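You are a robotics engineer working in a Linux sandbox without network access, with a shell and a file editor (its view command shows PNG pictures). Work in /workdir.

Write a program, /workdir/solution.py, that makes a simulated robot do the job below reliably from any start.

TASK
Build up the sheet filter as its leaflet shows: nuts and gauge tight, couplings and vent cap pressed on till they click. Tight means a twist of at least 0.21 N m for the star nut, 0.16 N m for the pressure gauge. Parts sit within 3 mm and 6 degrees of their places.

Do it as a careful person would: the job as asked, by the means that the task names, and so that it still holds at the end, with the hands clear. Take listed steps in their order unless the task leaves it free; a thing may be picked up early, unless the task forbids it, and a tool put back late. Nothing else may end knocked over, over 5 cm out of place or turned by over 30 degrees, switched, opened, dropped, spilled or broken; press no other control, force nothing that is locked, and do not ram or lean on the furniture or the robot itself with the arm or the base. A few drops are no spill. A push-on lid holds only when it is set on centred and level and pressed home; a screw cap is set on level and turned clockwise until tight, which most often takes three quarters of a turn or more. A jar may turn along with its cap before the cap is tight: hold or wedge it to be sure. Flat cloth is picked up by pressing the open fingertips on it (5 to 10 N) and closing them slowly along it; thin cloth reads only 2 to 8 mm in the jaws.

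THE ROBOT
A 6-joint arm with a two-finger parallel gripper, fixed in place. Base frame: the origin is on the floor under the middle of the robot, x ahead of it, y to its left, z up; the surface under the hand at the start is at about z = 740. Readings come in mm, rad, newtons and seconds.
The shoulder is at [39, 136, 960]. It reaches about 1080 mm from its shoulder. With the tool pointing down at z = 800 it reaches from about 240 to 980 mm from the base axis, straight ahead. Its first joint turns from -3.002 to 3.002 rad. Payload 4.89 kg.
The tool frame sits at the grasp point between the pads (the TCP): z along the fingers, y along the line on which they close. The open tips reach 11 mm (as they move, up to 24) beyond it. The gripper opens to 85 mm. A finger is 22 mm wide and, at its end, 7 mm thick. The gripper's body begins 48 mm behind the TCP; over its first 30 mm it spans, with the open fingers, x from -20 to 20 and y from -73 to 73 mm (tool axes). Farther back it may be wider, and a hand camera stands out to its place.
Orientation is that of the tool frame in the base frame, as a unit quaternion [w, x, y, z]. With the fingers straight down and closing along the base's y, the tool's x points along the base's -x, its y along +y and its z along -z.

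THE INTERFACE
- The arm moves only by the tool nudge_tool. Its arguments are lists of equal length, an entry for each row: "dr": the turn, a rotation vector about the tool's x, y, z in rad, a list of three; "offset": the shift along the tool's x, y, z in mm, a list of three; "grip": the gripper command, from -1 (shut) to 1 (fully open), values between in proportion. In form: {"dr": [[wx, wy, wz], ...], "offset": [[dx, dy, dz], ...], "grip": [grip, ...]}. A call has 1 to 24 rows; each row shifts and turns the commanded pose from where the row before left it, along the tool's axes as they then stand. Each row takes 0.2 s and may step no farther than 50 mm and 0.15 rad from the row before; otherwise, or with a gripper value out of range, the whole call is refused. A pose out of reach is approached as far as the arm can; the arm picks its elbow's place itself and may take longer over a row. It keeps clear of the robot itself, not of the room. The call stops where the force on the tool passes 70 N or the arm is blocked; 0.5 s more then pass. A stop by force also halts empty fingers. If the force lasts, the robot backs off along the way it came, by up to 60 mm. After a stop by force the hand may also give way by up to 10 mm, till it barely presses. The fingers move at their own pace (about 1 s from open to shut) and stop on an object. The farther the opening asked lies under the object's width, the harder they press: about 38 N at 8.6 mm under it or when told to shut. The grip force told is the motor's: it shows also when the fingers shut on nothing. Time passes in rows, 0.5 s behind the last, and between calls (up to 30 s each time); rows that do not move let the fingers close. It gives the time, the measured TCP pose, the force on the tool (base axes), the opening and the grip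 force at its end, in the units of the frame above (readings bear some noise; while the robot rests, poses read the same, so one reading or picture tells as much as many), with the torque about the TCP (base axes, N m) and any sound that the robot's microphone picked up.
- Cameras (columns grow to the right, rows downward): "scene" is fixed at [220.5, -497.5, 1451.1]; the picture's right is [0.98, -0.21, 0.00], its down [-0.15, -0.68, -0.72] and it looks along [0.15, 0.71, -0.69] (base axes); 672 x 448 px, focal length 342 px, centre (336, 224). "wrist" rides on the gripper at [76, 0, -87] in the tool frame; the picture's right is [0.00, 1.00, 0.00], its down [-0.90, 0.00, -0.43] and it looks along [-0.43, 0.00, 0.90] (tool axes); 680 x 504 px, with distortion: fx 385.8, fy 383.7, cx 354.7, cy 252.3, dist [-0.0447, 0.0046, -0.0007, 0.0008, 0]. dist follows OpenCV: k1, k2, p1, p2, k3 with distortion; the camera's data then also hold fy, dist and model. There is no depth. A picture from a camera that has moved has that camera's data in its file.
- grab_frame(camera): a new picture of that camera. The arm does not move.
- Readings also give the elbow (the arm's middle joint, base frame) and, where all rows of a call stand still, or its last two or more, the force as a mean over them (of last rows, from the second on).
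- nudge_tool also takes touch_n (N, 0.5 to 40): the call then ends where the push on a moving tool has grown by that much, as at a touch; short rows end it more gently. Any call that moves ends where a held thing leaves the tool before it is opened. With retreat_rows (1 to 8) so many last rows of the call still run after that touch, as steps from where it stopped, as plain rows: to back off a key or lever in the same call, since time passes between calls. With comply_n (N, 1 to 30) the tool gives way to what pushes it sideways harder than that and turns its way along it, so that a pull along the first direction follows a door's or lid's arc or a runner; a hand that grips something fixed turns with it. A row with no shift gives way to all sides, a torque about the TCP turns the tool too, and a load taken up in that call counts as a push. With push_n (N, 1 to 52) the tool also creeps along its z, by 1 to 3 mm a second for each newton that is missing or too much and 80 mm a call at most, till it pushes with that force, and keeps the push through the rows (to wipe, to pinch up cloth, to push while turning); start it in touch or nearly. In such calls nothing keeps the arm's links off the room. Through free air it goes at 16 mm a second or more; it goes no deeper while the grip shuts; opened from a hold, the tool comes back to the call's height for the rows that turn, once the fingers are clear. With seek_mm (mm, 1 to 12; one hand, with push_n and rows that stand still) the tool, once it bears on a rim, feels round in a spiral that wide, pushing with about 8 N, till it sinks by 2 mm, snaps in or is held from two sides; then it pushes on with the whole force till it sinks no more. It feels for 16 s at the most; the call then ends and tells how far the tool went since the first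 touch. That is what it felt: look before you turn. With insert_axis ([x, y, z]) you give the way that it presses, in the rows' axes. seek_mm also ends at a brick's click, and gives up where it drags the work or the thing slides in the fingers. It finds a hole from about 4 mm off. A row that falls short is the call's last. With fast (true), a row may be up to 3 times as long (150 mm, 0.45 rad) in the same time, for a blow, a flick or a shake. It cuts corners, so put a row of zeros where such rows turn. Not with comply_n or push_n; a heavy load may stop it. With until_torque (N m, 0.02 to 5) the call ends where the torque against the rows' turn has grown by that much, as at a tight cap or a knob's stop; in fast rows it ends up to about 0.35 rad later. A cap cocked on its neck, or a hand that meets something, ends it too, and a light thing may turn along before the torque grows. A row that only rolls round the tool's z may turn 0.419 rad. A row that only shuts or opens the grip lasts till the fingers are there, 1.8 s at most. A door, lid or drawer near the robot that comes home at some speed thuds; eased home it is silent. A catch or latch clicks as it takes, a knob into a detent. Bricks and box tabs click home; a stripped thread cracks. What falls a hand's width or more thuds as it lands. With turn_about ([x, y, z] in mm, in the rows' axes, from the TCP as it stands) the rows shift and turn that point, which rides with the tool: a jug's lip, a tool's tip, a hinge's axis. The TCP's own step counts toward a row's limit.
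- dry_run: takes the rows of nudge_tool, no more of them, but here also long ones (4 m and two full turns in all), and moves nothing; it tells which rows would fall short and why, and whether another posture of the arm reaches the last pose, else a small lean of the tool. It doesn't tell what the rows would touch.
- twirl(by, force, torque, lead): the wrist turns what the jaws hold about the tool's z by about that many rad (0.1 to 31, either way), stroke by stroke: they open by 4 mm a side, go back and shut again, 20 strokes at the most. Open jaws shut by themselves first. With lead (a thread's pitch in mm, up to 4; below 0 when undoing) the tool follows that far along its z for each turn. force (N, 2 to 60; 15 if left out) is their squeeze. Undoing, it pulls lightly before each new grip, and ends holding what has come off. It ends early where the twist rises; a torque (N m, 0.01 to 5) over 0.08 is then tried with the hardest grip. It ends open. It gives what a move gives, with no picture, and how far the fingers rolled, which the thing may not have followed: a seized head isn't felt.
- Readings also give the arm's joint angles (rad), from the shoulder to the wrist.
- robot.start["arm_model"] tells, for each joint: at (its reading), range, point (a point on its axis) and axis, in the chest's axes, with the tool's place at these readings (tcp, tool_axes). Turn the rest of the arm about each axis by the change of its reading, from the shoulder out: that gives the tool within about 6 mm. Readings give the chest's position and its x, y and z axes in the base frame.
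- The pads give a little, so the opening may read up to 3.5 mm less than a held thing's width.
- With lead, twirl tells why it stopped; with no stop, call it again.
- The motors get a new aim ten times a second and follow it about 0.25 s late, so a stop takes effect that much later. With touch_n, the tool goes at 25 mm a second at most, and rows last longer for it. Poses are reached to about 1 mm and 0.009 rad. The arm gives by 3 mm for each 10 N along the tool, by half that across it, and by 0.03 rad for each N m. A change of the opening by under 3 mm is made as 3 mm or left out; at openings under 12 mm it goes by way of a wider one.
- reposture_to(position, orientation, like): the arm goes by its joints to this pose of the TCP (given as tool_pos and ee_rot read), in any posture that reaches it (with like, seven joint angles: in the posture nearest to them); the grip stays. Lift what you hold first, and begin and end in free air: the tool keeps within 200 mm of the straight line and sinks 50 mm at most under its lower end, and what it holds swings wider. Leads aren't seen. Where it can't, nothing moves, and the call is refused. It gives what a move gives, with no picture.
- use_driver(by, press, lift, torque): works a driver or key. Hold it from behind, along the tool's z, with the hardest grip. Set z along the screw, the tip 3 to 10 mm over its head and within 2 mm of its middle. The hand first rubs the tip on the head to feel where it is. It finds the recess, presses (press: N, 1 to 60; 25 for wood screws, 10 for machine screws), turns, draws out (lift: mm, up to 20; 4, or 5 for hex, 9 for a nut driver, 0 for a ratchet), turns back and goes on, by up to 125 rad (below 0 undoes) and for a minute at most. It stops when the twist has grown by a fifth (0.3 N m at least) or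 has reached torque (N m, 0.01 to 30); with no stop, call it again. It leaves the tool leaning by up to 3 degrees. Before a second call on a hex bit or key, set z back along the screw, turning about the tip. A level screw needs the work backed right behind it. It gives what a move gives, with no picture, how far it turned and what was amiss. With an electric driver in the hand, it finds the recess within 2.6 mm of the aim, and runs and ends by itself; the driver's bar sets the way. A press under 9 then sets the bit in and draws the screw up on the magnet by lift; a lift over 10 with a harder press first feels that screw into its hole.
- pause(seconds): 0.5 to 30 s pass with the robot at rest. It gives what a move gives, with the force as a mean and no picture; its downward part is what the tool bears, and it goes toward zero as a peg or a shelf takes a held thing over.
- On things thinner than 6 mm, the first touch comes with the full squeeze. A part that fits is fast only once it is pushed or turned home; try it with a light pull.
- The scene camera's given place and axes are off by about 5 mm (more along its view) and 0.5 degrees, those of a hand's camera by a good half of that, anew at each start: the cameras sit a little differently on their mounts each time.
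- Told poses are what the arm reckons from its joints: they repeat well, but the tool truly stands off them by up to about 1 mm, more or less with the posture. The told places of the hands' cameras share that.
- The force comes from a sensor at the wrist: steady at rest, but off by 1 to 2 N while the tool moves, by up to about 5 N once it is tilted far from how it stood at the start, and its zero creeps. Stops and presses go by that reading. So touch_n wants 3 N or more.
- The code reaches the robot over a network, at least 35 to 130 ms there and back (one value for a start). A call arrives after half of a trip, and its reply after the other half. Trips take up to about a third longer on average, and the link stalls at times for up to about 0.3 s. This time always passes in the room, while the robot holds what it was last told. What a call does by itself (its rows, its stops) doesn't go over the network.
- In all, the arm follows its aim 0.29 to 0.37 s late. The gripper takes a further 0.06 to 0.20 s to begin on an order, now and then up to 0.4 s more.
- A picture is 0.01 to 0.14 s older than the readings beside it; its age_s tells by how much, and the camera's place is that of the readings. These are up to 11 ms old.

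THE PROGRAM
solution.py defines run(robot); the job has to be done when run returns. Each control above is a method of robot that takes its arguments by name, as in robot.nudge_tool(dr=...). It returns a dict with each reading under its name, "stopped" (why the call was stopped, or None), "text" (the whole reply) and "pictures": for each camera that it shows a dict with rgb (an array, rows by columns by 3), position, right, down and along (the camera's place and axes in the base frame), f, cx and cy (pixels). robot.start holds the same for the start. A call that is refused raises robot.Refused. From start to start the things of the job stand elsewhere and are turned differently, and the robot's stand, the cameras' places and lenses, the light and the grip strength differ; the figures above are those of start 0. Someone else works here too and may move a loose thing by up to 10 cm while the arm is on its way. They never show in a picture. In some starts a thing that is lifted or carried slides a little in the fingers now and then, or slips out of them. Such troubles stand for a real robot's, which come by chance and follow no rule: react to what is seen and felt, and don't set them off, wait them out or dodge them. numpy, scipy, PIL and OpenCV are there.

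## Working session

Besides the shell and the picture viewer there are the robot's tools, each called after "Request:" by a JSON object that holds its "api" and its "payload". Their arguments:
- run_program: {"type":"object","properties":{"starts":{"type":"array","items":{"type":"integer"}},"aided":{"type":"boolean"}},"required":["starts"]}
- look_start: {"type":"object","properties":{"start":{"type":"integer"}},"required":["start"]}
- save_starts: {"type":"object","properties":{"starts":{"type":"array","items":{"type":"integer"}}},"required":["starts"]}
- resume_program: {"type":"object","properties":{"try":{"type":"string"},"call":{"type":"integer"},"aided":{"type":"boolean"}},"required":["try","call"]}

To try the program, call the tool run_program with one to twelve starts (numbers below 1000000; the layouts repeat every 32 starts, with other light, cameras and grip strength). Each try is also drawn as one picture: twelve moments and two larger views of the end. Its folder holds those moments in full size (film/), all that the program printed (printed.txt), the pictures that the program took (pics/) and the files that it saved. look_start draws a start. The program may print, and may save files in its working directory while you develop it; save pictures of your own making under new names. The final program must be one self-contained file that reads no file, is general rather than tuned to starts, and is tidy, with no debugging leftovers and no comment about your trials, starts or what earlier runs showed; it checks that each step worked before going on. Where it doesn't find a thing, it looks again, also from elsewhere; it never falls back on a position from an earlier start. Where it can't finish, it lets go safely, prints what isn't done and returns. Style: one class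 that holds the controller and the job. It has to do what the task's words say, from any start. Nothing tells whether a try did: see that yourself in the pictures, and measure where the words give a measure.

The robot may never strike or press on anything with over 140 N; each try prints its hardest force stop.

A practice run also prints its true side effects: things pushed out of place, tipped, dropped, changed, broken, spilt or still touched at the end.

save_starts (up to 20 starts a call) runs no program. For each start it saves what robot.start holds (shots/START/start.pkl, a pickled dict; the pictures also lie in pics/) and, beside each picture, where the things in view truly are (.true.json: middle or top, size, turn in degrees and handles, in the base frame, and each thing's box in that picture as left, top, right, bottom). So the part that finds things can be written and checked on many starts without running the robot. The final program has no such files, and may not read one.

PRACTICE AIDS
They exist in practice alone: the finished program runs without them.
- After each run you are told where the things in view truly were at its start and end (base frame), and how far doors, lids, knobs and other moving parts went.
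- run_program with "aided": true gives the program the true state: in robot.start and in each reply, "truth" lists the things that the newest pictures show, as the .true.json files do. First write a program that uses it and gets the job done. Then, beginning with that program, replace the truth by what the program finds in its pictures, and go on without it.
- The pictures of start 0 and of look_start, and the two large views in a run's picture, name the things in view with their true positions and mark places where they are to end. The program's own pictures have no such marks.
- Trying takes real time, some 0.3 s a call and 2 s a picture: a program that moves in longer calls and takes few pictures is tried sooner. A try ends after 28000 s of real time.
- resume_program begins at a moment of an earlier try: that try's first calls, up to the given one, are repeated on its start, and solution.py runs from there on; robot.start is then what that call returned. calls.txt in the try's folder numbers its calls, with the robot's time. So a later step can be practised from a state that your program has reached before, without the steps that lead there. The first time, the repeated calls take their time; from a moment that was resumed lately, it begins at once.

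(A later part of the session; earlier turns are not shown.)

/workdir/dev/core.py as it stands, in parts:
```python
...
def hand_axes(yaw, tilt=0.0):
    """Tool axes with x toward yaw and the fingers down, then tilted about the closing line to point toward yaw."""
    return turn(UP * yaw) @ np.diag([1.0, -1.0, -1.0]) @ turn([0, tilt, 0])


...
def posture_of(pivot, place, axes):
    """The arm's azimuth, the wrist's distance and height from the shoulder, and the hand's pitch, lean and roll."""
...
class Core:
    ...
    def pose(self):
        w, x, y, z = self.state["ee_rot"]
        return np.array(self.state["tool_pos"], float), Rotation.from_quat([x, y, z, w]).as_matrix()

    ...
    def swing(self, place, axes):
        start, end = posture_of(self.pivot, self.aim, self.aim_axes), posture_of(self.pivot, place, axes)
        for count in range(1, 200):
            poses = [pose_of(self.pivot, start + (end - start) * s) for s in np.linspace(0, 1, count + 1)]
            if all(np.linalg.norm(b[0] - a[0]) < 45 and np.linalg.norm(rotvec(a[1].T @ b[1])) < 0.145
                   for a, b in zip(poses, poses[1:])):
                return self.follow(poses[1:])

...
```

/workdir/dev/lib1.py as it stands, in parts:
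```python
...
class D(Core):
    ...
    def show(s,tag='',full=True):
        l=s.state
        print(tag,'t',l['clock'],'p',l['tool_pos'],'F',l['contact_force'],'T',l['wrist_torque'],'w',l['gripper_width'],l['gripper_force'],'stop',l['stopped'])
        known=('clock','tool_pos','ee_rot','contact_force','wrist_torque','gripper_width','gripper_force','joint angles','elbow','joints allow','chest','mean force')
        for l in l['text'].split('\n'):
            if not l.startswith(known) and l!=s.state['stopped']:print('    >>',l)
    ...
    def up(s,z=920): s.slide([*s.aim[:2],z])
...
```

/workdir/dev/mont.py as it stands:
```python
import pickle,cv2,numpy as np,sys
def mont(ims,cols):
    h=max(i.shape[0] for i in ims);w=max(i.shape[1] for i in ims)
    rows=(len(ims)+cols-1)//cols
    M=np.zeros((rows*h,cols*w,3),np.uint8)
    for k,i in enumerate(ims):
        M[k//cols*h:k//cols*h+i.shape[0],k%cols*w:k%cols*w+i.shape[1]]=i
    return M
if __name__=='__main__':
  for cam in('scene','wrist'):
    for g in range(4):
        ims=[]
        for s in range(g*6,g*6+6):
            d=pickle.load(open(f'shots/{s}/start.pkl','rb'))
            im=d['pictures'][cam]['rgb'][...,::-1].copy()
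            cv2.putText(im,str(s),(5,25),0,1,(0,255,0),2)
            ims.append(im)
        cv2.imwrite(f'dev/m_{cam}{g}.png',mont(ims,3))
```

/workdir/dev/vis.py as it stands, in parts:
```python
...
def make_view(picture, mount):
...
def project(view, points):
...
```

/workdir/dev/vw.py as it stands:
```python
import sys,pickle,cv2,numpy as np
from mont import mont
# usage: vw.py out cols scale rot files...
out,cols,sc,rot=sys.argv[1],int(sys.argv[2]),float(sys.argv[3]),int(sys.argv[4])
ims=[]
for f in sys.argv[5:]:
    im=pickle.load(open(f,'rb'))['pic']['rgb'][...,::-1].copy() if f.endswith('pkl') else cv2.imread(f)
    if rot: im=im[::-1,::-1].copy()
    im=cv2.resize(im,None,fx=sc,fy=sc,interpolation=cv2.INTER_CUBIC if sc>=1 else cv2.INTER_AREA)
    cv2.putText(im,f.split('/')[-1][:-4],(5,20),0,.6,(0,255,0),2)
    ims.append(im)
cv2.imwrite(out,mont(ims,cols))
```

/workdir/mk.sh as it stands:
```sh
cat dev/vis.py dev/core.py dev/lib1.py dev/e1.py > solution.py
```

Request:
{"api": "resume_program", "payload": {"try": "017_start0", "call": 335, "aided": true}}

```text
start 0: the program ran to its end; ended at 752 s after 85 calls; force stops 3, the hardest at 70 N; side effects: none; picture: runs/018_start0/film.png
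truly, at the start (base frame, mm): filter sheet middle [357.0, 477.0, 754.0], turned -56.0 degrees; filter plate middle [562.0, 96.0, 746.0], turned 84.0 degrees; filter sheet middle [425.0, 523.0, 754.0], turned -56.0 degrees; filter plate middle [472.0, 257.0, 746.0], turned -50.0 degrees; filter sheet middle [493.0, 570.0, 754.0], turned -56.0 degrees; filter plate middle [785.0, 223.0, 746.0], turned -13.0 degrees; filter sheet middle [560.0, 616.0, 754.0], turned -56.0 degrees; pressure cover middle [789.0, 383.0, 752.0], turned 136.0 degrees; thrust collar middle [934.0, 322.0, 744.0], turned -93.0 degrees; thrust collar middle [677.0, 37.0, 744.0], turned 88.0 degrees; star nut middle [752.0, 79.0, 750.0], turned 137.0 degrees; star nut middle [972.0, 220.0, 750.0], turned -116.0 degrees; pressure gauge middle [158.0, 402.0, 755.0], turned -73.0 degrees; hose coupling middle [371.0, 353.0, 750.0], turned -63.0 degrees; hose coupling middle [293.0, 389.0, 750.0], turned -71.0 degrees
truly, at the end (base frame, mm): filter sheet middle [597.0, 386.0, 780.0], turned 135.0 degrees; filter plate middle [598.0, 385.0, 788.0], turned -45.0 degrees; filter sheet middle [597.0, 385.0, 796.0], turned 135.0 degrees; filter plate middle [598.0, 385.0, 804.0], turned -45.0 degrees; filter sheet middle [598.0, 385.0, 812.0], turned 135.0 degrees; filter plate middle [598.0, 385.0, 820.0], turned -45.0 degrees; filter sheet middle [598.0, 385.0, 828.0], turned -45.0 degrees; pressure cover middle [597.0, 385.0, 842.0], turned 135.0 degrees; star nut middle [561.0, 422.0, 862.0], turned 54.0 degrees; star nut middle [972.0, 220.0, 750.0], turned -116.0 degrees; pressure gauge middle [235.0, 405.0, 755.0], turned -78.0 degrees; hose coupling middle [399.0, 279.0, 762.0], turned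 117.0 degrees; hose coupling middle [293.0, 389.0, 750.0], turned -71.0 degrees; vent cap middle [597.0, 385.0, 853.0], turned -146.0 degrees; sheet rest middle [459.0, 547.0, 746.0], turned -56.0 degrees
> stops so far: 3, the hardest at 70 N
up t 698.8 p [725.0, 482.5, 899.9] F [1.1, 0.4, 0.4] T [-0.07, 0.16, -0.01] w 15.6 26.9 stop None
    >> stops so far: 3, the hardest at 70 N
touch t 704.2 p [598.0, 385.2, 885.1] F [1.2, 0.5, 0.4] T [-0.08, 0.19, -0.01] w 15.6 26.5 stop stopped in row 2: the force on the tool changed by as much as was asked; the commanded pose now lies on the row's line, as far along as the tool got
    >> stops so far: 3, the hardest at 70 N
bottom 113.90000000000002
seek t 710.7 p [596.6, 385.6, 876.7] F [1.6, 0.1, 1.6] T [-0.04, 0.12, 0.01] w 15.6 26.9 stop stopped in row 3: it sank and bears again, or is held from two sides; the commanded pose is now the measured one
    >> the tool went since the first touch: [-1.4, 0.2, 0.2]
    >> stops so far: 3, the hardest at 70 N
bottom 105.50000000000004
{'name': 'vent cap', 'centre': [597.0, 385.0, 854.0], 'size': [16.0, 16.0, 18.0], 'yaw': -146.0, 'tilt': 0, 'foot_top_z': [845.0, 863.0]}
top touch t 718.3 p [597.7, 386.3, 886.9] F [1.3, 0.3, 1.7] T [-0.05, 0.18, 0.01] w 0.0 27.8 stop stopped in row 3: the force on the tool changed by as much as was asked; the commanded pose now lies on the row's line, as far along as the tool got
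    >> stops so far: 3, the hardest at 70 N
top press t 721.0 p [598.5, 386.3, 885.3] F [-6.4, -2.6, 51.1] T [-0.13, 0.38, -0.01] w 0.0 28.7 stop None
    >> heard: snap
    >> stops so far: 3, the hardest at 70 N
{'name': 'vent cap', 'centre': [597.0, 385.0, 853.0], 'size': [16.0, 16.0, 18.0], 'yaw': -146.0, 'tilt': 0, 'foot_top_z': [844.0, 862.0]}
{'name': 'hose coupling', 'centre': [371.0, 353.0, 750.0], 'size': [21.0, 21.0, 44.0], 'yaw': -63.0, 'tilt': 90, 'foot_top_z': [740.0, 761.0]}
[  0.15 322.65 -19.    -0.36   0.81   1.1 ]
down t 739.3 p [371.8, 350.0, 765.3] F [1.9, 1.5, -1.0] T [-0.05, 0.26, 0.23] w 40.0 0.1 stop None
    >> stops so far: 3, the hardest at 70 N
closed t 740.9 p [371.9, 349.9, 765.3] F [1.8, 1.2, -0.9] T [-0.03, 0.25, 0.21] w 20.8 37.9 stop None
    >> stops so far: 3, the hardest at 70 N
stood t 748.2 p [392.6, 292.8, 765.6] F [0.9, 0.6, 2.0] T [0.09, 0.15, -0.05] w 20.8 38.2 stop stopped in row 3: the force on the tool changed by as much as was asked; the commanded pose now lies on the row's line, as far along as the tool got
    >> stops so far: 3, the hardest at 70 N
[399.86 279.88 740.43]
{'name': 'hose coupling', 'centre': [399.0, 279.0, 762.0], 'size': [21.0, 21.0, 44.0], 'yaw': 117.0, 'tilt': 0, 'foot_top_z': [740.0, 784.0]}
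```

```bash
cd /workdir; head -40 runs/018_start0/printed.txt | cut -c1-250; cd dev; python vw.py a.png 3 .7 0 ../runs/018_start0/{caph,cpb,cpc,cpcs,cpes,cpf}.pkl
```

```text
gripped t 668.6 p [545.7, 333.4, 813.0] F [0.9, 0.6, 0.6] T [-0.09, 0.14, 0.02] w 24.0 0.0 stop None
    >> stops so far: 3, the hardest at 70 N
0 yaw -125.4 T 0.00 -78.0
1 yaw -126.9 T -0.01 -78.0
2 yaw -128.9 T -0.01 -78.0
3 yaw -130.5 T -0.02 -78.0
4 yaw -132.2 T -0.01 -78.0
5 yaw -133.7 T -0.03 -78.0
6 yaw -135.8 T -0.02 -78.0
7 yaw -137.4 T -0.02 -78.0
8 yaw -138.9 T -0.02 -78.0
9 yaw -140.7 T -0.01 -78.0
{'name': 'pressure gauge', 'centre': [235.0, 405.0, 755.0], 'size': [36.0, 36.0, 30.0], 'yaw': -78.0, 'tilt': 180, 'foot_top_z': [740.0, 770.0]}
gripped t 686.6 p [560.8, 422.2, 886.6] F [2.2, -1.4, 0.7] T [-0.23, 0.41, 0.02] w 27.6 38.0 stop None
    >> stops so far: 3, the hardest at 70 N
0 yaw 174.2 T 0.48 55.0
{'name': 'star nut', 'centre': [561.0, 422.0, 862.0], 'size': [32.0, 28.0, 20.0], 'yaw': 54.0, 'tilt': 0, 'foot_top_z': [852.0, 873.0]}
{'name': 'vent cap', 'centre': [724.0, 482.0, 749.0], 'size': [16.0, 16.0, 18.0], 'yaw': -146.0, 'tilt': 0, 'foot_top_z': [740.0, 758.0]}
cap [724.35 482.39 758.  ] 0.78 -0.48
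cap closed t 697.3 p [725.0, 482.4, 771.8] F [0.6, 0.2, 0.6] T [-0.05, 0.08, 0.0] w 15.6 26.6 stop None
    >> stops so far: 3, the hardest at 70 N
up t 698.8 p [725.0, 482.5, 899.9] F [1.1, 0.4, 0.4] T [-0.07, 0.16, -0.01] w 15.6 26.9 stop None
    >> stops so far: 3, the hardest at 70 N
touch t 704.2 p [598.0, 385.2, 885.1] F [1.2, 0.5, 0.4] T [-0.08, 0.19, -0.01] w 15.6 26.5 stop stopped in row 2: the force on the tool changed by as much as was asked; the commanded pose now lies on the row's line, as far along as the tool got
    >> stops so far: 3, the hardest at 70 N
bottom 113.90000000000002
seek t 710.7 p [596.6, 385.6, 876.7] F [1.6, 0.1, 1.6] T [-0.04, 0.12, 0.01] w 15.6 26.9 stop stopped in row 3: it sank and bears again, or is held from two sides; the commanded pose is now the measured one
    >> the tool went since the first touch: [-1.4, 0.2, 0.2]
    >> stops so far: 3, the hardest at 70 N
bottom 105.50000000000004
{'name': 'vent cap', 'centre': [597.0, 385.0, 854.0], 'size': [16.0, 16.0, 18.0], 'yaw': -146.0, 'tilt': 0, 'foot_top_z': [845.0, 863.0]}
top touch t 718.3 p [597.7, 386.3, 886.9] F [1.3, 0.3, 1.7] T [-0.05, 0.18, 0.01] w 0.0 27.8 stop stopped in row 3: the force on the tool changed by as much as was asked; the commanded pose now lies on the row's line, as far along as the tool got
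    >> stops so far: 3, the hardest at 70 N
top press t 721.0 p [598.5, 386.3, 885.3] F [-6.4, -2.6, 51.1] T [-0.13, 0.38, -0.01] w 0.0 28.7 stop None
    >> heard: snap
    >> stops so far: 3, the hardest at 70 N
{'name': 'vent cap', 'centre': [597.0, 385.0, 853.0], 'size': [16.0, 16.0, 18.0], 'yaw': -146.0, 'tilt': 0, 'foot_top_z': [844.0, 862.0]}
{'name': 'hose coupling', 'centre': [371.0, 353.0, 750.0], 'size': [21.0, 21.0, 44.0], 'yaw': -63.0, 'tilt': 90, 'foot_top_z': [740.0, 761.0]}
[  0.15 322.65 -19.    -0.36   0.81   1.1 ]
down t 739.3 p [371.8, 350.0, 765.3] F [1.9, 1.5, -1.0] T [-0.05, 0.26, 0.23] w 40.0 0.1 stop None
```

View /workdir/dev/a.png

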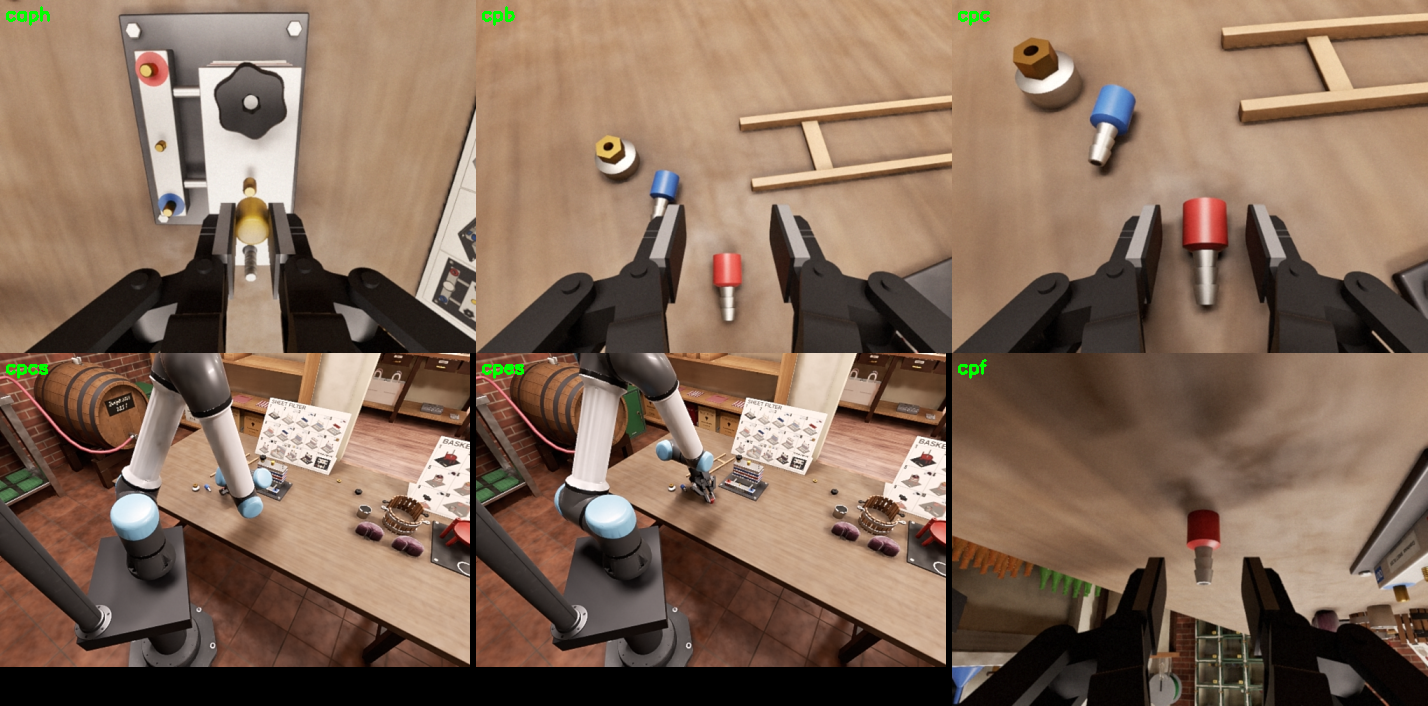

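```bash
cd /workdir; export OMP_NUM_THREADS=1; cat > dev/col.py <<'EOF'
import pickle,json,sys
exec(open('dev/vis.py').read())
from dev.mont import mont
np.set_printoptions(precision=2,suppress=True,linewidth=200)
crops={}
for s in range(32):
    st=pickle.load(open(f'shots/{s}/start.pkl','rb'));v=make_view(st['pictures']['wrist'],np.zeros(6))
    tab=np.median(v.rgb[:300].reshape(-1,3),0)
    print(s,tab,end=' | ' if s%4<3 else '\n')
    for t in json.load(open(f'shots/{s}/pics/000_wrist.true.json'))['things']:
        c=np.array([*t['centre'][:2],t['foot_top_z'][1]]);p=project(v,c)
        if not(25<p[0]<655 and 25<p[1]<480) or (p[1]>300 and not 235<p[0]<490):continue
        crops.setdefault(t['name'],[]).append(cv2.resize(cv2.getRectSubPix(v.rgb,(48,48),tuple(p)),(96,96),interpolation=cv2.INTER_CUBIC).clip(0,255).astype(np.uint8)[...,::-1])
print({k:len(v) for k,v in crops.items()})
ims=[]
for k in ('thrust collar','star nut','vent cap','pressure gauge','hose coupling','pressure cover'):
    l=crops[k][:32 if k in('thrust collar','star nut') else 16];ims+=l+[0*l[0]]*(-len(l)%16)
cv2.imwrite('dev/a.png',mont(ims,16))
EOF
python -m dev.col
```

```text
0 [170. 137. 112.] | 1 [188. 154. 126.] | 2 [139. 106.  85.] | 3 [153. 100.  77.]
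4 [144. 116.  96.] | 5 [138. 116.  97.] | 6 [143. 117.  92.] | 7 [128.  80.  55.]
8 [147. 113.  89.] | 9 [130. 102.  80.] | 10 [185. 144. 112.] | 11 [139. 116.  96.]
12 [139. 119.  94.] | 13 [167. 134. 103.] | 14 [161. 130. 105.] | 15 [192. 155. 123.]
16 [184. 157. 130.] | 17 [151. 124.  98.] | 18 [126. 101.  75.] | 19 [199. 166. 133.]
20 [169. 139. 113.] | 21 [129. 110.  91.] | 22 [131.  87.  62.] | 23 [161. 132. 113.]
24 [150. 121.  94.] | 25 [153. 117.  91.] | 26 [127. 103.  83.] | 27 [138. 108.  83.]
28 [157. 127.  92.] | 29 [146. 119. 103.] | 30 [148. 123.  98.] | 31 [163. 131. 104.]
{'filter sheet': 68, 'filter plate': 46, 'pressure cover': 11, 'thrust collar': 32, 'star nut': 28, 'hose coupling': 25, 'pressure gauge': 13, 'vent cap': 10, 'sheet rest': 5, 'mash bag': 1}
```

View /workdir/dev/a.png

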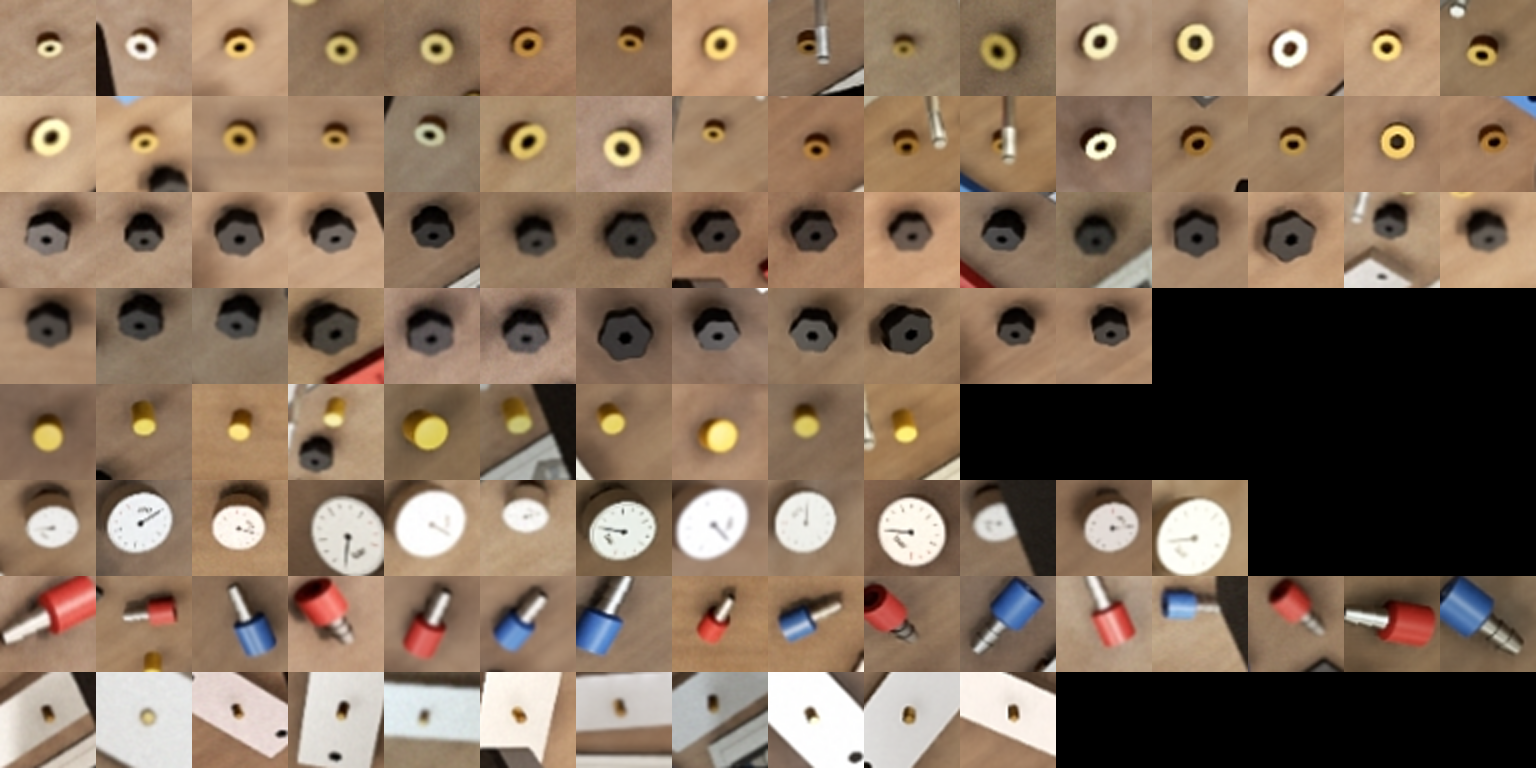

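```bash
cd /workdir; export OMP_NUM_THREADS=1 OPENBLAS_NUM_THREADS=1; cat > dev/vis.py <<'EOF'
from collections import namedtuple

import cv2
import numpy as np
from scipy.spatial.transform import Rotation

UP = np.array([0.0, 0.0, 1.0])
TABLE = 740.0
View = namedtuple("View", "rgb soft origin axes focal centre dist")


def turn(rotvec):
    return Rotation.from_rotvec(rotvec).as_matrix()


def heading(angle):
    return np.array([np.cos(angle), np.sin(angle), 0.0])


def ramp(value, low, high):
    return np.clip((value - low) / (high - low), 0, 1)


def make_view(picture, mount):
    rgb = picture["rgb"].astype(np.float32)
    axes = np.column_stack([picture["right"], picture["down"], picture["along"]])
    view = View(rgb, np.sqrt(rgb + 4), np.array(picture["position"], float), axes,
                np.array([picture["f"], picture.get("fy", picture["f"])]),
                np.array([picture["cx"], picture["cy"]]), picture.get("dist", np.zeros(5)))
    return remount(view, mount)


def remount(view, mount):
    return view._replace(origin=view.origin + view.axes @ mount[:3], axes=view.axes @ turn(mount[3:6]))


def project(view, points):
    local = (points - view.origin) @ view.axes
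    depth = np.maximum(local[..., 2], 1.0)
    x, y = np.clip(local[..., 0] / depth, -1.5, 1.5), np.clip(local[..., 1] / depth, -1.5, 1.5)
    k1, k2, p1, p2, k3 = view.dist
    r2 = x * x + y * y
    gain = 1 + r2 * (k1 + r2 * (k2 + r2 * k3))
    bent = [x * gain + 2 * p1 * x * y + p2 * (r2 + 2 * x * x), y * gain + p1 * (r2 + 2 * y * y) + 2 * p2 * x * y]
    return np.stack(bent, -1) * view.focal + view.centre


def lookup(image, pixels, how=cv2.INTER_LINEAR):
    return cv2.remap(image, pixels.astype(np.float32), None, how, borderMode=cv2.BORDER_REPLICATE)


def in_sight(view, pixels, margin=4):
    return np.all((pixels > margin) & (pixels < np.array(view.rgb.shape[1::-1]) - 1 - margin), -1)


def ring(x, y, z, radius, count=32, hole=False):
    angle = (np.arange(count) + 0.5) * 2 * np.pi / count
    out = np.column_stack([np.cos(angle), np.sin(angle), np.zeros(count)])
    return np.hstack([[x, y, z] + radius * out, -out if hole else out])


def border(corners, z, gap=2.5):
    rows = []
    corners = np.array(corners, float)
    for a, b in zip(corners, np.roll(corners, -1, 0)):
        length = np.linalg.norm(b - a)
        along = (b - a) / length
        count = max(1, round((length - 2) / gap))
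        for s in 1 + (np.arange(count) + 0.5) * (length - 2) / count:
            rows.append([*(a + s * along), z, along[1], -along[0], 0])
    return np.array(rows)


def oblong(x, y, z, length, width, gap=2.5):
    return border(np.array([[1, 1], [-1, 1], [-1, -1], [1, -1]]) * [length / 2, width / 2] + [x, y], z, gap)


def find_edges(view, points, normals, span, first=0.4):
    """Pixels of the first clear edge met along each normal, the normals in the picture, and which were found."""
    at = project(view, points)
    tangent = project(view, points + np.cross(UP, normals)) - at
    across = np.column_stack([tangent[:, 1], -tangent[:, 0]]) / (np.linalg.norm(tangent, axis=1)[:, None] + 1e-9)
    scale = np.sum((project(view, points + normals) - at) * across, 1)
    across *= np.sign(scale)[:, None]
    reach = np.clip(np.abs(scale) * span, 2.0, 30.0)
    steps = np.arange(-reach.max() - 1, reach.max() + 1.01, 0.25)
    line = at[:, None] + steps[None, :, None] * across[:, None]
    side = across[:, None, ::-1] * [1, -1]
    profile = sum(lookup(view.soft, line + k * side, cv2.INTER_CUBIC) for k in (-1, 0, 1)) / 3
    profile = cv2.GaussianBlur(profile, (13, 1), 2.0)
    slope = np.linalg.norm(np.gradient(profile, axis=1), axis=2) * 4
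    middle = slope[:, 1:-1] * (np.abs(steps[1:-1]) <= reach[:, None])
    peak = (middle >= slope[:, :-2]) & (middle > slope[:, 2:]) & (middle > 0.3)
    peak &= middle >= first * (middle * peak).max(1, keepdims=True)
    k, i = peak.argmax(1) + 1, np.arange(len(at))
    left, top, right = slope[i, k - 1], slope[i, k], slope[i, k + 1]
    shift = steps[k] + 0.125 * np.clip((left - right) / np.minimum(left - 2 * top + right, -1e-6), -1, 1)
    return at + shift[:, None] * across, across, peak.any(1) & in_sight(view, at)


def solve(residual, x, spread, scale, rounds=4):
    """Robust Gauss-Newton fit of x, which the given spreads hold near zero."""
    for _ in range(rounds):
        r = residual(x)
        jacobian = np.column_stack([(residual(x + step) - r) * 1e3 for step in np.diag(spread * 1e-3)])
        weight = 1 / (1 + (r / scale) ** 2) ** 2
        normal = jacobian.T @ (jacobian * weight[:, None]) + np.eye(len(x))
        x = x - spread * np.linalg.solve(normal, jacobian.T @ (r * weight) + x / spread)
    return x


Fit = namedtuple("Fit", "place axes hits growth mount")


def fit_outline(views, outline, place, axes, spread, spans=(4, 2, 1)):
    """Lays an outline on the pictures' edges. As far as spread lets each, it fits the shift (3), the turn (3),
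    the outline's growth and, if spread goes on, the shift (3) and turn (3) of the camera on its mount."""
    spread = np.array(spread, float) + 1e-6
    x = np.zeros(len(spread))

    def posed(x):
        turned = axes @ turn(x[3:6])
        normals = outline[:, 3:] @ turned.T
        return place + axes @ x[:3] + outline[:, :3] @ turned.T + x[6] * normals, normals

    def mounted(x):
        return [remount(view, x[7:]) for view in views] if len(x) > 7 else views

    for span in spans:
        found = [find_edges(view, *posed(x), span) for view in mounted(x)]

        def residual(x):
            points = posed(x)[0]
            return np.concatenate([np.sum((project(view, points) - edges) * across, 1) * clear
                                   for view, (edges, across, clear) in zip(mounted(x), found)])

        pixel = views[-1].focal[0] / np.linalg.norm(place - views[-1].origin)
        x = solve(residual, x, spread, max(0.8, 0.6 * span * pixel))
    hits = np.array([clear for _, _, clear in found]) & (np.abs(residual(x)) < 1.0).reshape(len(views), -1)
    return Fit(place + axes @ x[:3], axes @ turn(x[3:6]), hits, x[6], x[7:])


def tints(view):
    """How much each pixel looks red, blue, yellow, white and black, with the table's wood as the reference."""
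    log = np.log(cv2.GaussianBlur(view.rgb, (0, 0), 0.6) + 12)
    colour = np.stack([log[..., 0] - log[..., 1], log[..., 1] - log[..., 2], log[..., 1]], -1)
    wood = colour[(np.abs(colour[..., :2] - 0.2).max(-1) < 0.12) & (colour[..., 2] > 4.2)]
    warm, gold, light = np.moveaxis(colour - (np.median(wood, 0) if len(wood) > 5000 else [0.2, 0.2, 4.9]), -1, 0)
    blue = ramp(-warm - gold, 0.55, 0.75)
    grey = ramp(-warm - gold, 0.12, 0.25) * (1 - blue)
    return {"red": ramp(warm - np.maximum(gold, 0), 0.17, 0.35), "blue": blue,
            "yellow": ramp(gold - 0.5 * np.maximum(warm, 0), 0.12, 0.3), "white": grey * ramp(light, -0.2, 0.1),
            "black": np.maximum(grey * ramp(-light, -0.1, 0.2), ramp(-light, 0.8, 1.2))}


def spots(view, tint, height, smallest, largest):
    """Where the patches of a tint lie at that height, if their areas are within the bounds."""
    _, _, stats, middles = cv2.connectedComponentsWithStats((tint > 0.5).astype(np.uint8))
    found = []
    for area, middle in zip(stats[1:, cv2.CC_STAT_AREA], middles[1:]):
        ray = view.axes @ [*(middle - view.centre) / view.focal, 1]
        if ray[2] < -0.3 and area > 8:
            place = unproject(view, middle, height)
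            if smallest < area * (view.origin[2] - height) ** 2 / -ray[2] ** 3 / view.focal.prod() < largest:
                found.append(place)
    return found


def sight_line(view, pixel):
    camera = np.array([[view.focal[0], 0, view.centre[0]], [0, view.focal[1], view.centre[1]], [0, 0, 1]])
    flat = cv2.undistortPoints(np.array([[pixel]], float), camera, np.array(view.dist, float))[0, 0]
    return view.axes @ [*flat, 1]


def unproject(view, pixel, height):
    ray = sight_line(view, pixel)
    return view.origin + ray * (height - view.origin[2]) / ray[2]


FLAT = np.vstack([oblong(0, 0, 0, 130, 52), ring(52, 0, 0, 4.9, hole=True), ring(-52, 0, 0, 4.9, hole=True)])
BASE_EDGES = np.vstack([oblong(0, -28, 8, 200, 150, 6), oblong(0, -74, 29, 147, 24, 5), oblong(0, 0, 38, 128, 50, 6),
                        ring(60, -74, 29, 12, 16), ring(-60, -74, 29, 12, 16)])


def find_base(view):
    tint = tints(view)
    best = None
    for red in spots(view, tint["red"], TABLE + 29, 100, 1200):
        for blue in spots(view, tint["blue"], TABLE + 29, 100, 1200):
            if abs(np.linalg.norm(blue - red) - 120) < 14:
                axes = turn(UP * np.arctan2(*(blue - red)[1::-1]))
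                place = (red + blue) / 2 - axes @ [0, -74, 29]
                fit = fit_outline([view], BASE_EDGES, place, axes, [8, 8, 4, 0, 0, 0.08, 0.3], (12, 7, 4, 2))
                if best is None or fit.hits.mean() > best.hits.mean():
                    best = fit
    return best
EOF
cat > dev/t.py <<'EOF'
import pickle,json,sys,time
exec(open('dev/vis.py').read())
from dev.mont import mont
np.set_printoptions(precision=1,suppress=True,linewidth=200)
ims=[]
def paint(t):
    im=np.zeros(t['red'].shape+(3,));im[:]=(60,90,60)
    for k,c in dict(white=(255,255,255),black=(0,0,0),red=(0,0,255),blue=(255,80,0),yellow=(0,230,255)).items():im+=(np.array(c)-im)*t[k][...,None]
    return im.astype(np.uint8)
for s in range(32):
    st=pickle.load(open(f'shots/{s}/start.pkl','rb'));v=make_view(st['pictures']['wrist'],np.zeros(6))
    t0=time.time();f=find_base(v)
    if f: print(s,f.place,round(np.degrees(np.arctan2(f.axes[1,0],f.axes[0,0]))),round(f.hits.mean(),2),'r',round(np.hypot(f.place[0]-60,f.place[1])),'tcp',(st['tool_pos']-f.place)@f.axes,round(time.time()-t0,2))
    else: print(s,None)
    if s<12:ims.append(cv2.resize(paint(tints(v)),None,fx=.55,fy=.55,interpolation=cv2.INTER_AREA))
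cv2.imwrite('dev/a.png',mont(ims,4))
EOF
python -m dev.t
```

```text
0 [597.9 387.7 736.9] -45 0.8 r 663 tcp [  28.1 -244.4  342.5] 0.07
1 None
2 [635.9 424.8 736. ] -44 0.7 r 716 tcp [-517.6 -259.8  364. ] 0.05
3 None
4 [745.6 384.3 736.2] -45 0.74 r 786 tcp [-450.1 -267.3  331.6] 0.06
5 [601.2 386.5 732.7] -44 0.86 r 665 tcp [-281.5 -200.1  329.1] 0.07
6 [596.4 320.  735.2] -44 0.8 r 625 tcp [ 135.  -199.6  361.1] 0.06
7 None
8 [631.7 424.3 734.2] -45 0.67 r 712 tcp [ 198.9 -306.7  398.4] 0.07
9 [603.4 315.4 729.1] -45 0.79 r 628 tcp [-142.   -37.   320.6] 0.05
10 [630.8 425.  735.1] -45 0.65 r 712 tcp [ 200.  -305.7  403.7] 0.08
11 [708.6 345.9 734.8] -45 0.82 r 735 tcp [-292.2 -272.8  324.5] 0.07
12 [567.8 343.3 732.3] -45 0.69 r 613 tcp [-122.7 -101.8  390.6] 0.06
13 [564.  416.  735.3] -45 0.68 r 654 tcp [-380.5 -323.5  322. ] 0.06
14 [591.8 438.7 734.6] 0 0.15 r 689 tcp [  16.7 -402.2  383.3] 0.05
15 [599.5 315.6 732.5] -45 0.85 r 625 tcp [ 208.9 -232.1  395.4] 0.07
16 None
17 [636.2 423.3 734.9] -45 0.68 r 715 tcp [-340.  -345.7  317.9] 0.04
18 None
19 None
20 [697.3  52.1 730.1] -90 0.67 r 639 tcp [ 268.1 -228.5  329.4] 0.05
21 [636.5 489.3 729. ] -45 0.85 r 756 tcp [-110.3 -197.9  306.8] 0.05
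22 None
23 [635.5 353.1 736.9] -45 0.64 r 675 tcp [ 183.1 -233.2  322.5] 0.07
24 [633.8 413.6 728.2] -45 0.75 r 707 tcp [-333.4 -197.8  404.2] 0.05
25 [602.1 314.6 738.6] -45 0.85 r 627 tcp [-228.4 -117.9  361.2] 0.07
26 [703.1 340.9 735. ] -45 0.72 r 728 tcp [-455.5 -197.3  365.1] 0.05
27 [671.4 318.9 735.8] -45 0.86 r 690 tcp [-385.4 -275.6  396.7] 0.04
28 [675.5 311.9 734.3] -45 0.84 r 690 tcp [-190.9 -241.6  338.3] 0.07
29 [ 537.7 -533.8  733.9] 45 0.79 r 716 tcp [-37.  180.6 357.3] 0.05
30 [633.2 279.2 736.9] -45 0.79 r 638 tcp [  85.7 -196.8  372.2] 0.05
31 [633.4 354.3 734.3] -45 0.79 r 674 tcp [  28.8 -189.4  374.4] 0.05
```

View /workdir/dev/a.png

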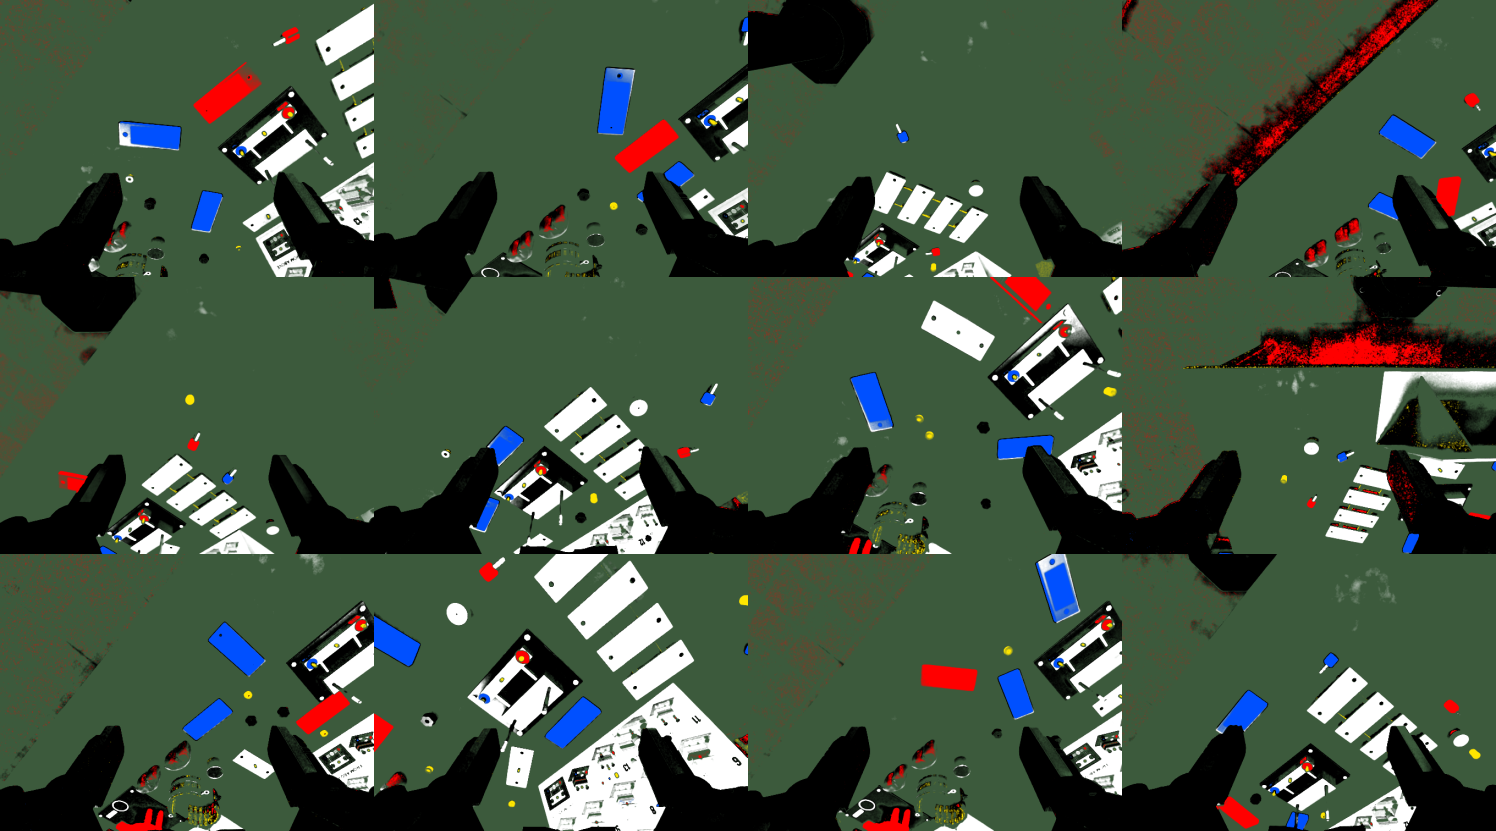

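```bash
cd /workdir; df -h . | tail -1; du -sh runs; ls runs/018_start0/pics | head; cat runs/018_start0/pics/$(ls runs/018_start0/pics | grep json | sed -n 3p) | head -c 900; cat > dev/e1.py <<'EOF'
def run(robot):
    a=D(robot);a.mount=np.zeros(6);a.opening=85;truth={};n=0
    def look(tag):
        r=robot.grab_frame(camera='wrist');pic=dict(r['pictures']['wrist'])
        v=make_view(pic,a.mount);pic['rgb']=cv2.imencode('.png',pic['rgb'])[1]
        for t in r['truth']:truth[(t['name'],*t['centre'])]=t
        pics.append(dict(tag=tag,pic=pic,truth=r['truth'],pose=a.pose()));return v
    pics=[]
    for t in robot.start['truth']:truth[(t['name'],*t['centre'])]=t
    f=find_base(make_view(robot.start['pictures']['wrist'],a.mount))
    a.up(max(1080,a.aim[2]));home=a.aim.copy()
    for roll in (-1.3,1.3,2.7,-2.7):
        if f and f.hits.mean()>.5:break
        q=posture_of(a.pivot,a.aim,a.aim_axes);az=np.arctan2(home[1],home[0]-60)
        a.swing(home,hand_axes(q[0]+np.pi-roll));f=find_base(look('around'))
    if not(f and f.hits.mean()>.5):print('no base');return
    o=f.place.copy();o[2]=740;A=f.axes;by=np.arctan2(A[1,0],A[0,0]);print('base',o,np.degrees(by),len(pics))
    for vv,us in ((-230,(-400,-200,0,200,400)),(60,(400,200,0,-200,-400))):
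        for uu in us:
            t=o+A@[uu,vv,335];d=t-a.pivot;az=np.arctan2(d[1],d[0]);r=np.hypot(*d[:2]);rr=np.clip(r-10,330,820)
            tilt=np.arctan2(r-10-rr,335)
            p=a.pivot+heading(az)*rr;p[2]=1075
            if not a.swing(p,hand_axes(az+np.pi,-tilt)):a.show('short')
            look('survey')
    a.swing(o+A@[0,-30,335],a.best(o,by))
    c=sorted([hand_axes(by+k*np.pi/2) for k in range(4)],key=lambda R:posture_of(a.pivot,o+Z*180,R)[5])
    for R in c:
        if abs(posture_of(a.pivot,o+Z*180,R)[5])>2.95:continue
        if not a.swing(o+A@[0,-35,185]-R[:,0]*35,R):a.show('short')
        look('cal')
    a.up(1000);look('cal')
    pickle.dump(dict(pics=pics,truth=list(truth.values()),base=(o,A)),open('survey.pkl','wb'))
EOF
sh mk.sh
```

```text
/dev/vda        252G  1.9G   80G   3% /
381M	runs
393_wrist.json
393_wrist.png
395_wrist.json
395_wrist.png
397_wrist.json
397_wrist.png
399_wrist.json
399_wrist.png
401_wrist.json
401_wrist.png
{"position": [498.1, 273.9, 900.2], "right": [-0.7772, 0.6293, -0.0008], "down": [0.5683, 0.7024, 0.4286], "along": [0.2702, 0.3327, -0.9035], "f": 385.8, "cx": 354.7, "cy": 252.3, "fy": 383.7, "dist": [-0.0447, 0.0046, -0.0007, 0.0008, 0], "model": "radial", "age_s": 0.029}
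```

Request:
{"api": "run_program", "payload": {"starts": [1], "aided": true}}

```text
start 1: the program ran to its end; ended at 46 s after 34 calls; force stops 0; side effects: none; picture: runs/019_start1/film.png
truly, at the start (base frame, mm): filter sheet middle [344.0, 542.0, 754.0], turned -48.0 degrees; filter plate middle [595.0, 215.0, 746.0], turned 176.0 degrees; filter sheet middle [405.0, 597.0, 754.0], turned -48.0 degrees; filter plate middle [694.0, 291.0, 746.0], turned -46.0 degrees; filter sheet middle [466.0, 652.0, 754.0], turned -48.0 degrees; filter plate middle [797.0, 351.0, 746.0], turned -40.0 degrees; filter sheet middle [527.0, 706.0, 754.0], turned -48.0 degrees; pressure cover middle [866.0, 421.0, 752.0], turned -43.0 degrees; thrust collar middle [860.0, 236.0, 744.0], turned -143.0 degrees; thrust collar middle [700.0, 559.0, 744.0], turned 56.0 degrees; star nut middle [819.0, 160.0, 750.0], turned -71.0 degrees; star nut middle [939.0, 317.0, 750.0], turned -39.0 degrees; pressure gauge middle [345.0, 724.0, 755.0], turned 126.0 degrees; hose coupling middle [466.0, 435.0, 750.0], turned 2.0 degrees
truly, at the end (base frame, mm): filter sheet middle [344.0, 542.0, 754.0], turned -48.0 degrees; filter plate middle [595.0, 215.0, 746.0], turned 176.0 degrees; filter sheet middle [405.0, 597.0, 754.0], turned -48.0 degrees; filter plate middle [694.0, 291.0, 746.0], turned -46.0 degrees; filter sheet middle [466.0, 652.0, 754.0], turned -48.0 degrees; filter plate middle [797.0, 351.0, 746.0], turned -40.0 degrees; filter sheet middle [527.0, 706.0, 754.0], turned -48.0 degrees; pressure cover middle [866.0, 421.0, 752.0], turned -43.0 degrees; pressure gauge middle [345.0, 724.0, 755.0], turned 126.0 degrees; hose coupling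 middle [602.0, 624.0, 750.0], turned -60.0 degrees; hose coupling middle [466.0, 435.0, 750.0], turned 2.0 degrees; sheet rest middle [436.0, 624.0, 746.0], turned -48.0 degrees; filter leaflet middle [809.0, 701.0, 873.0], turned -46.0 degrees
base [632.96 494.44 740.  ] -45.06917190832433 1
```

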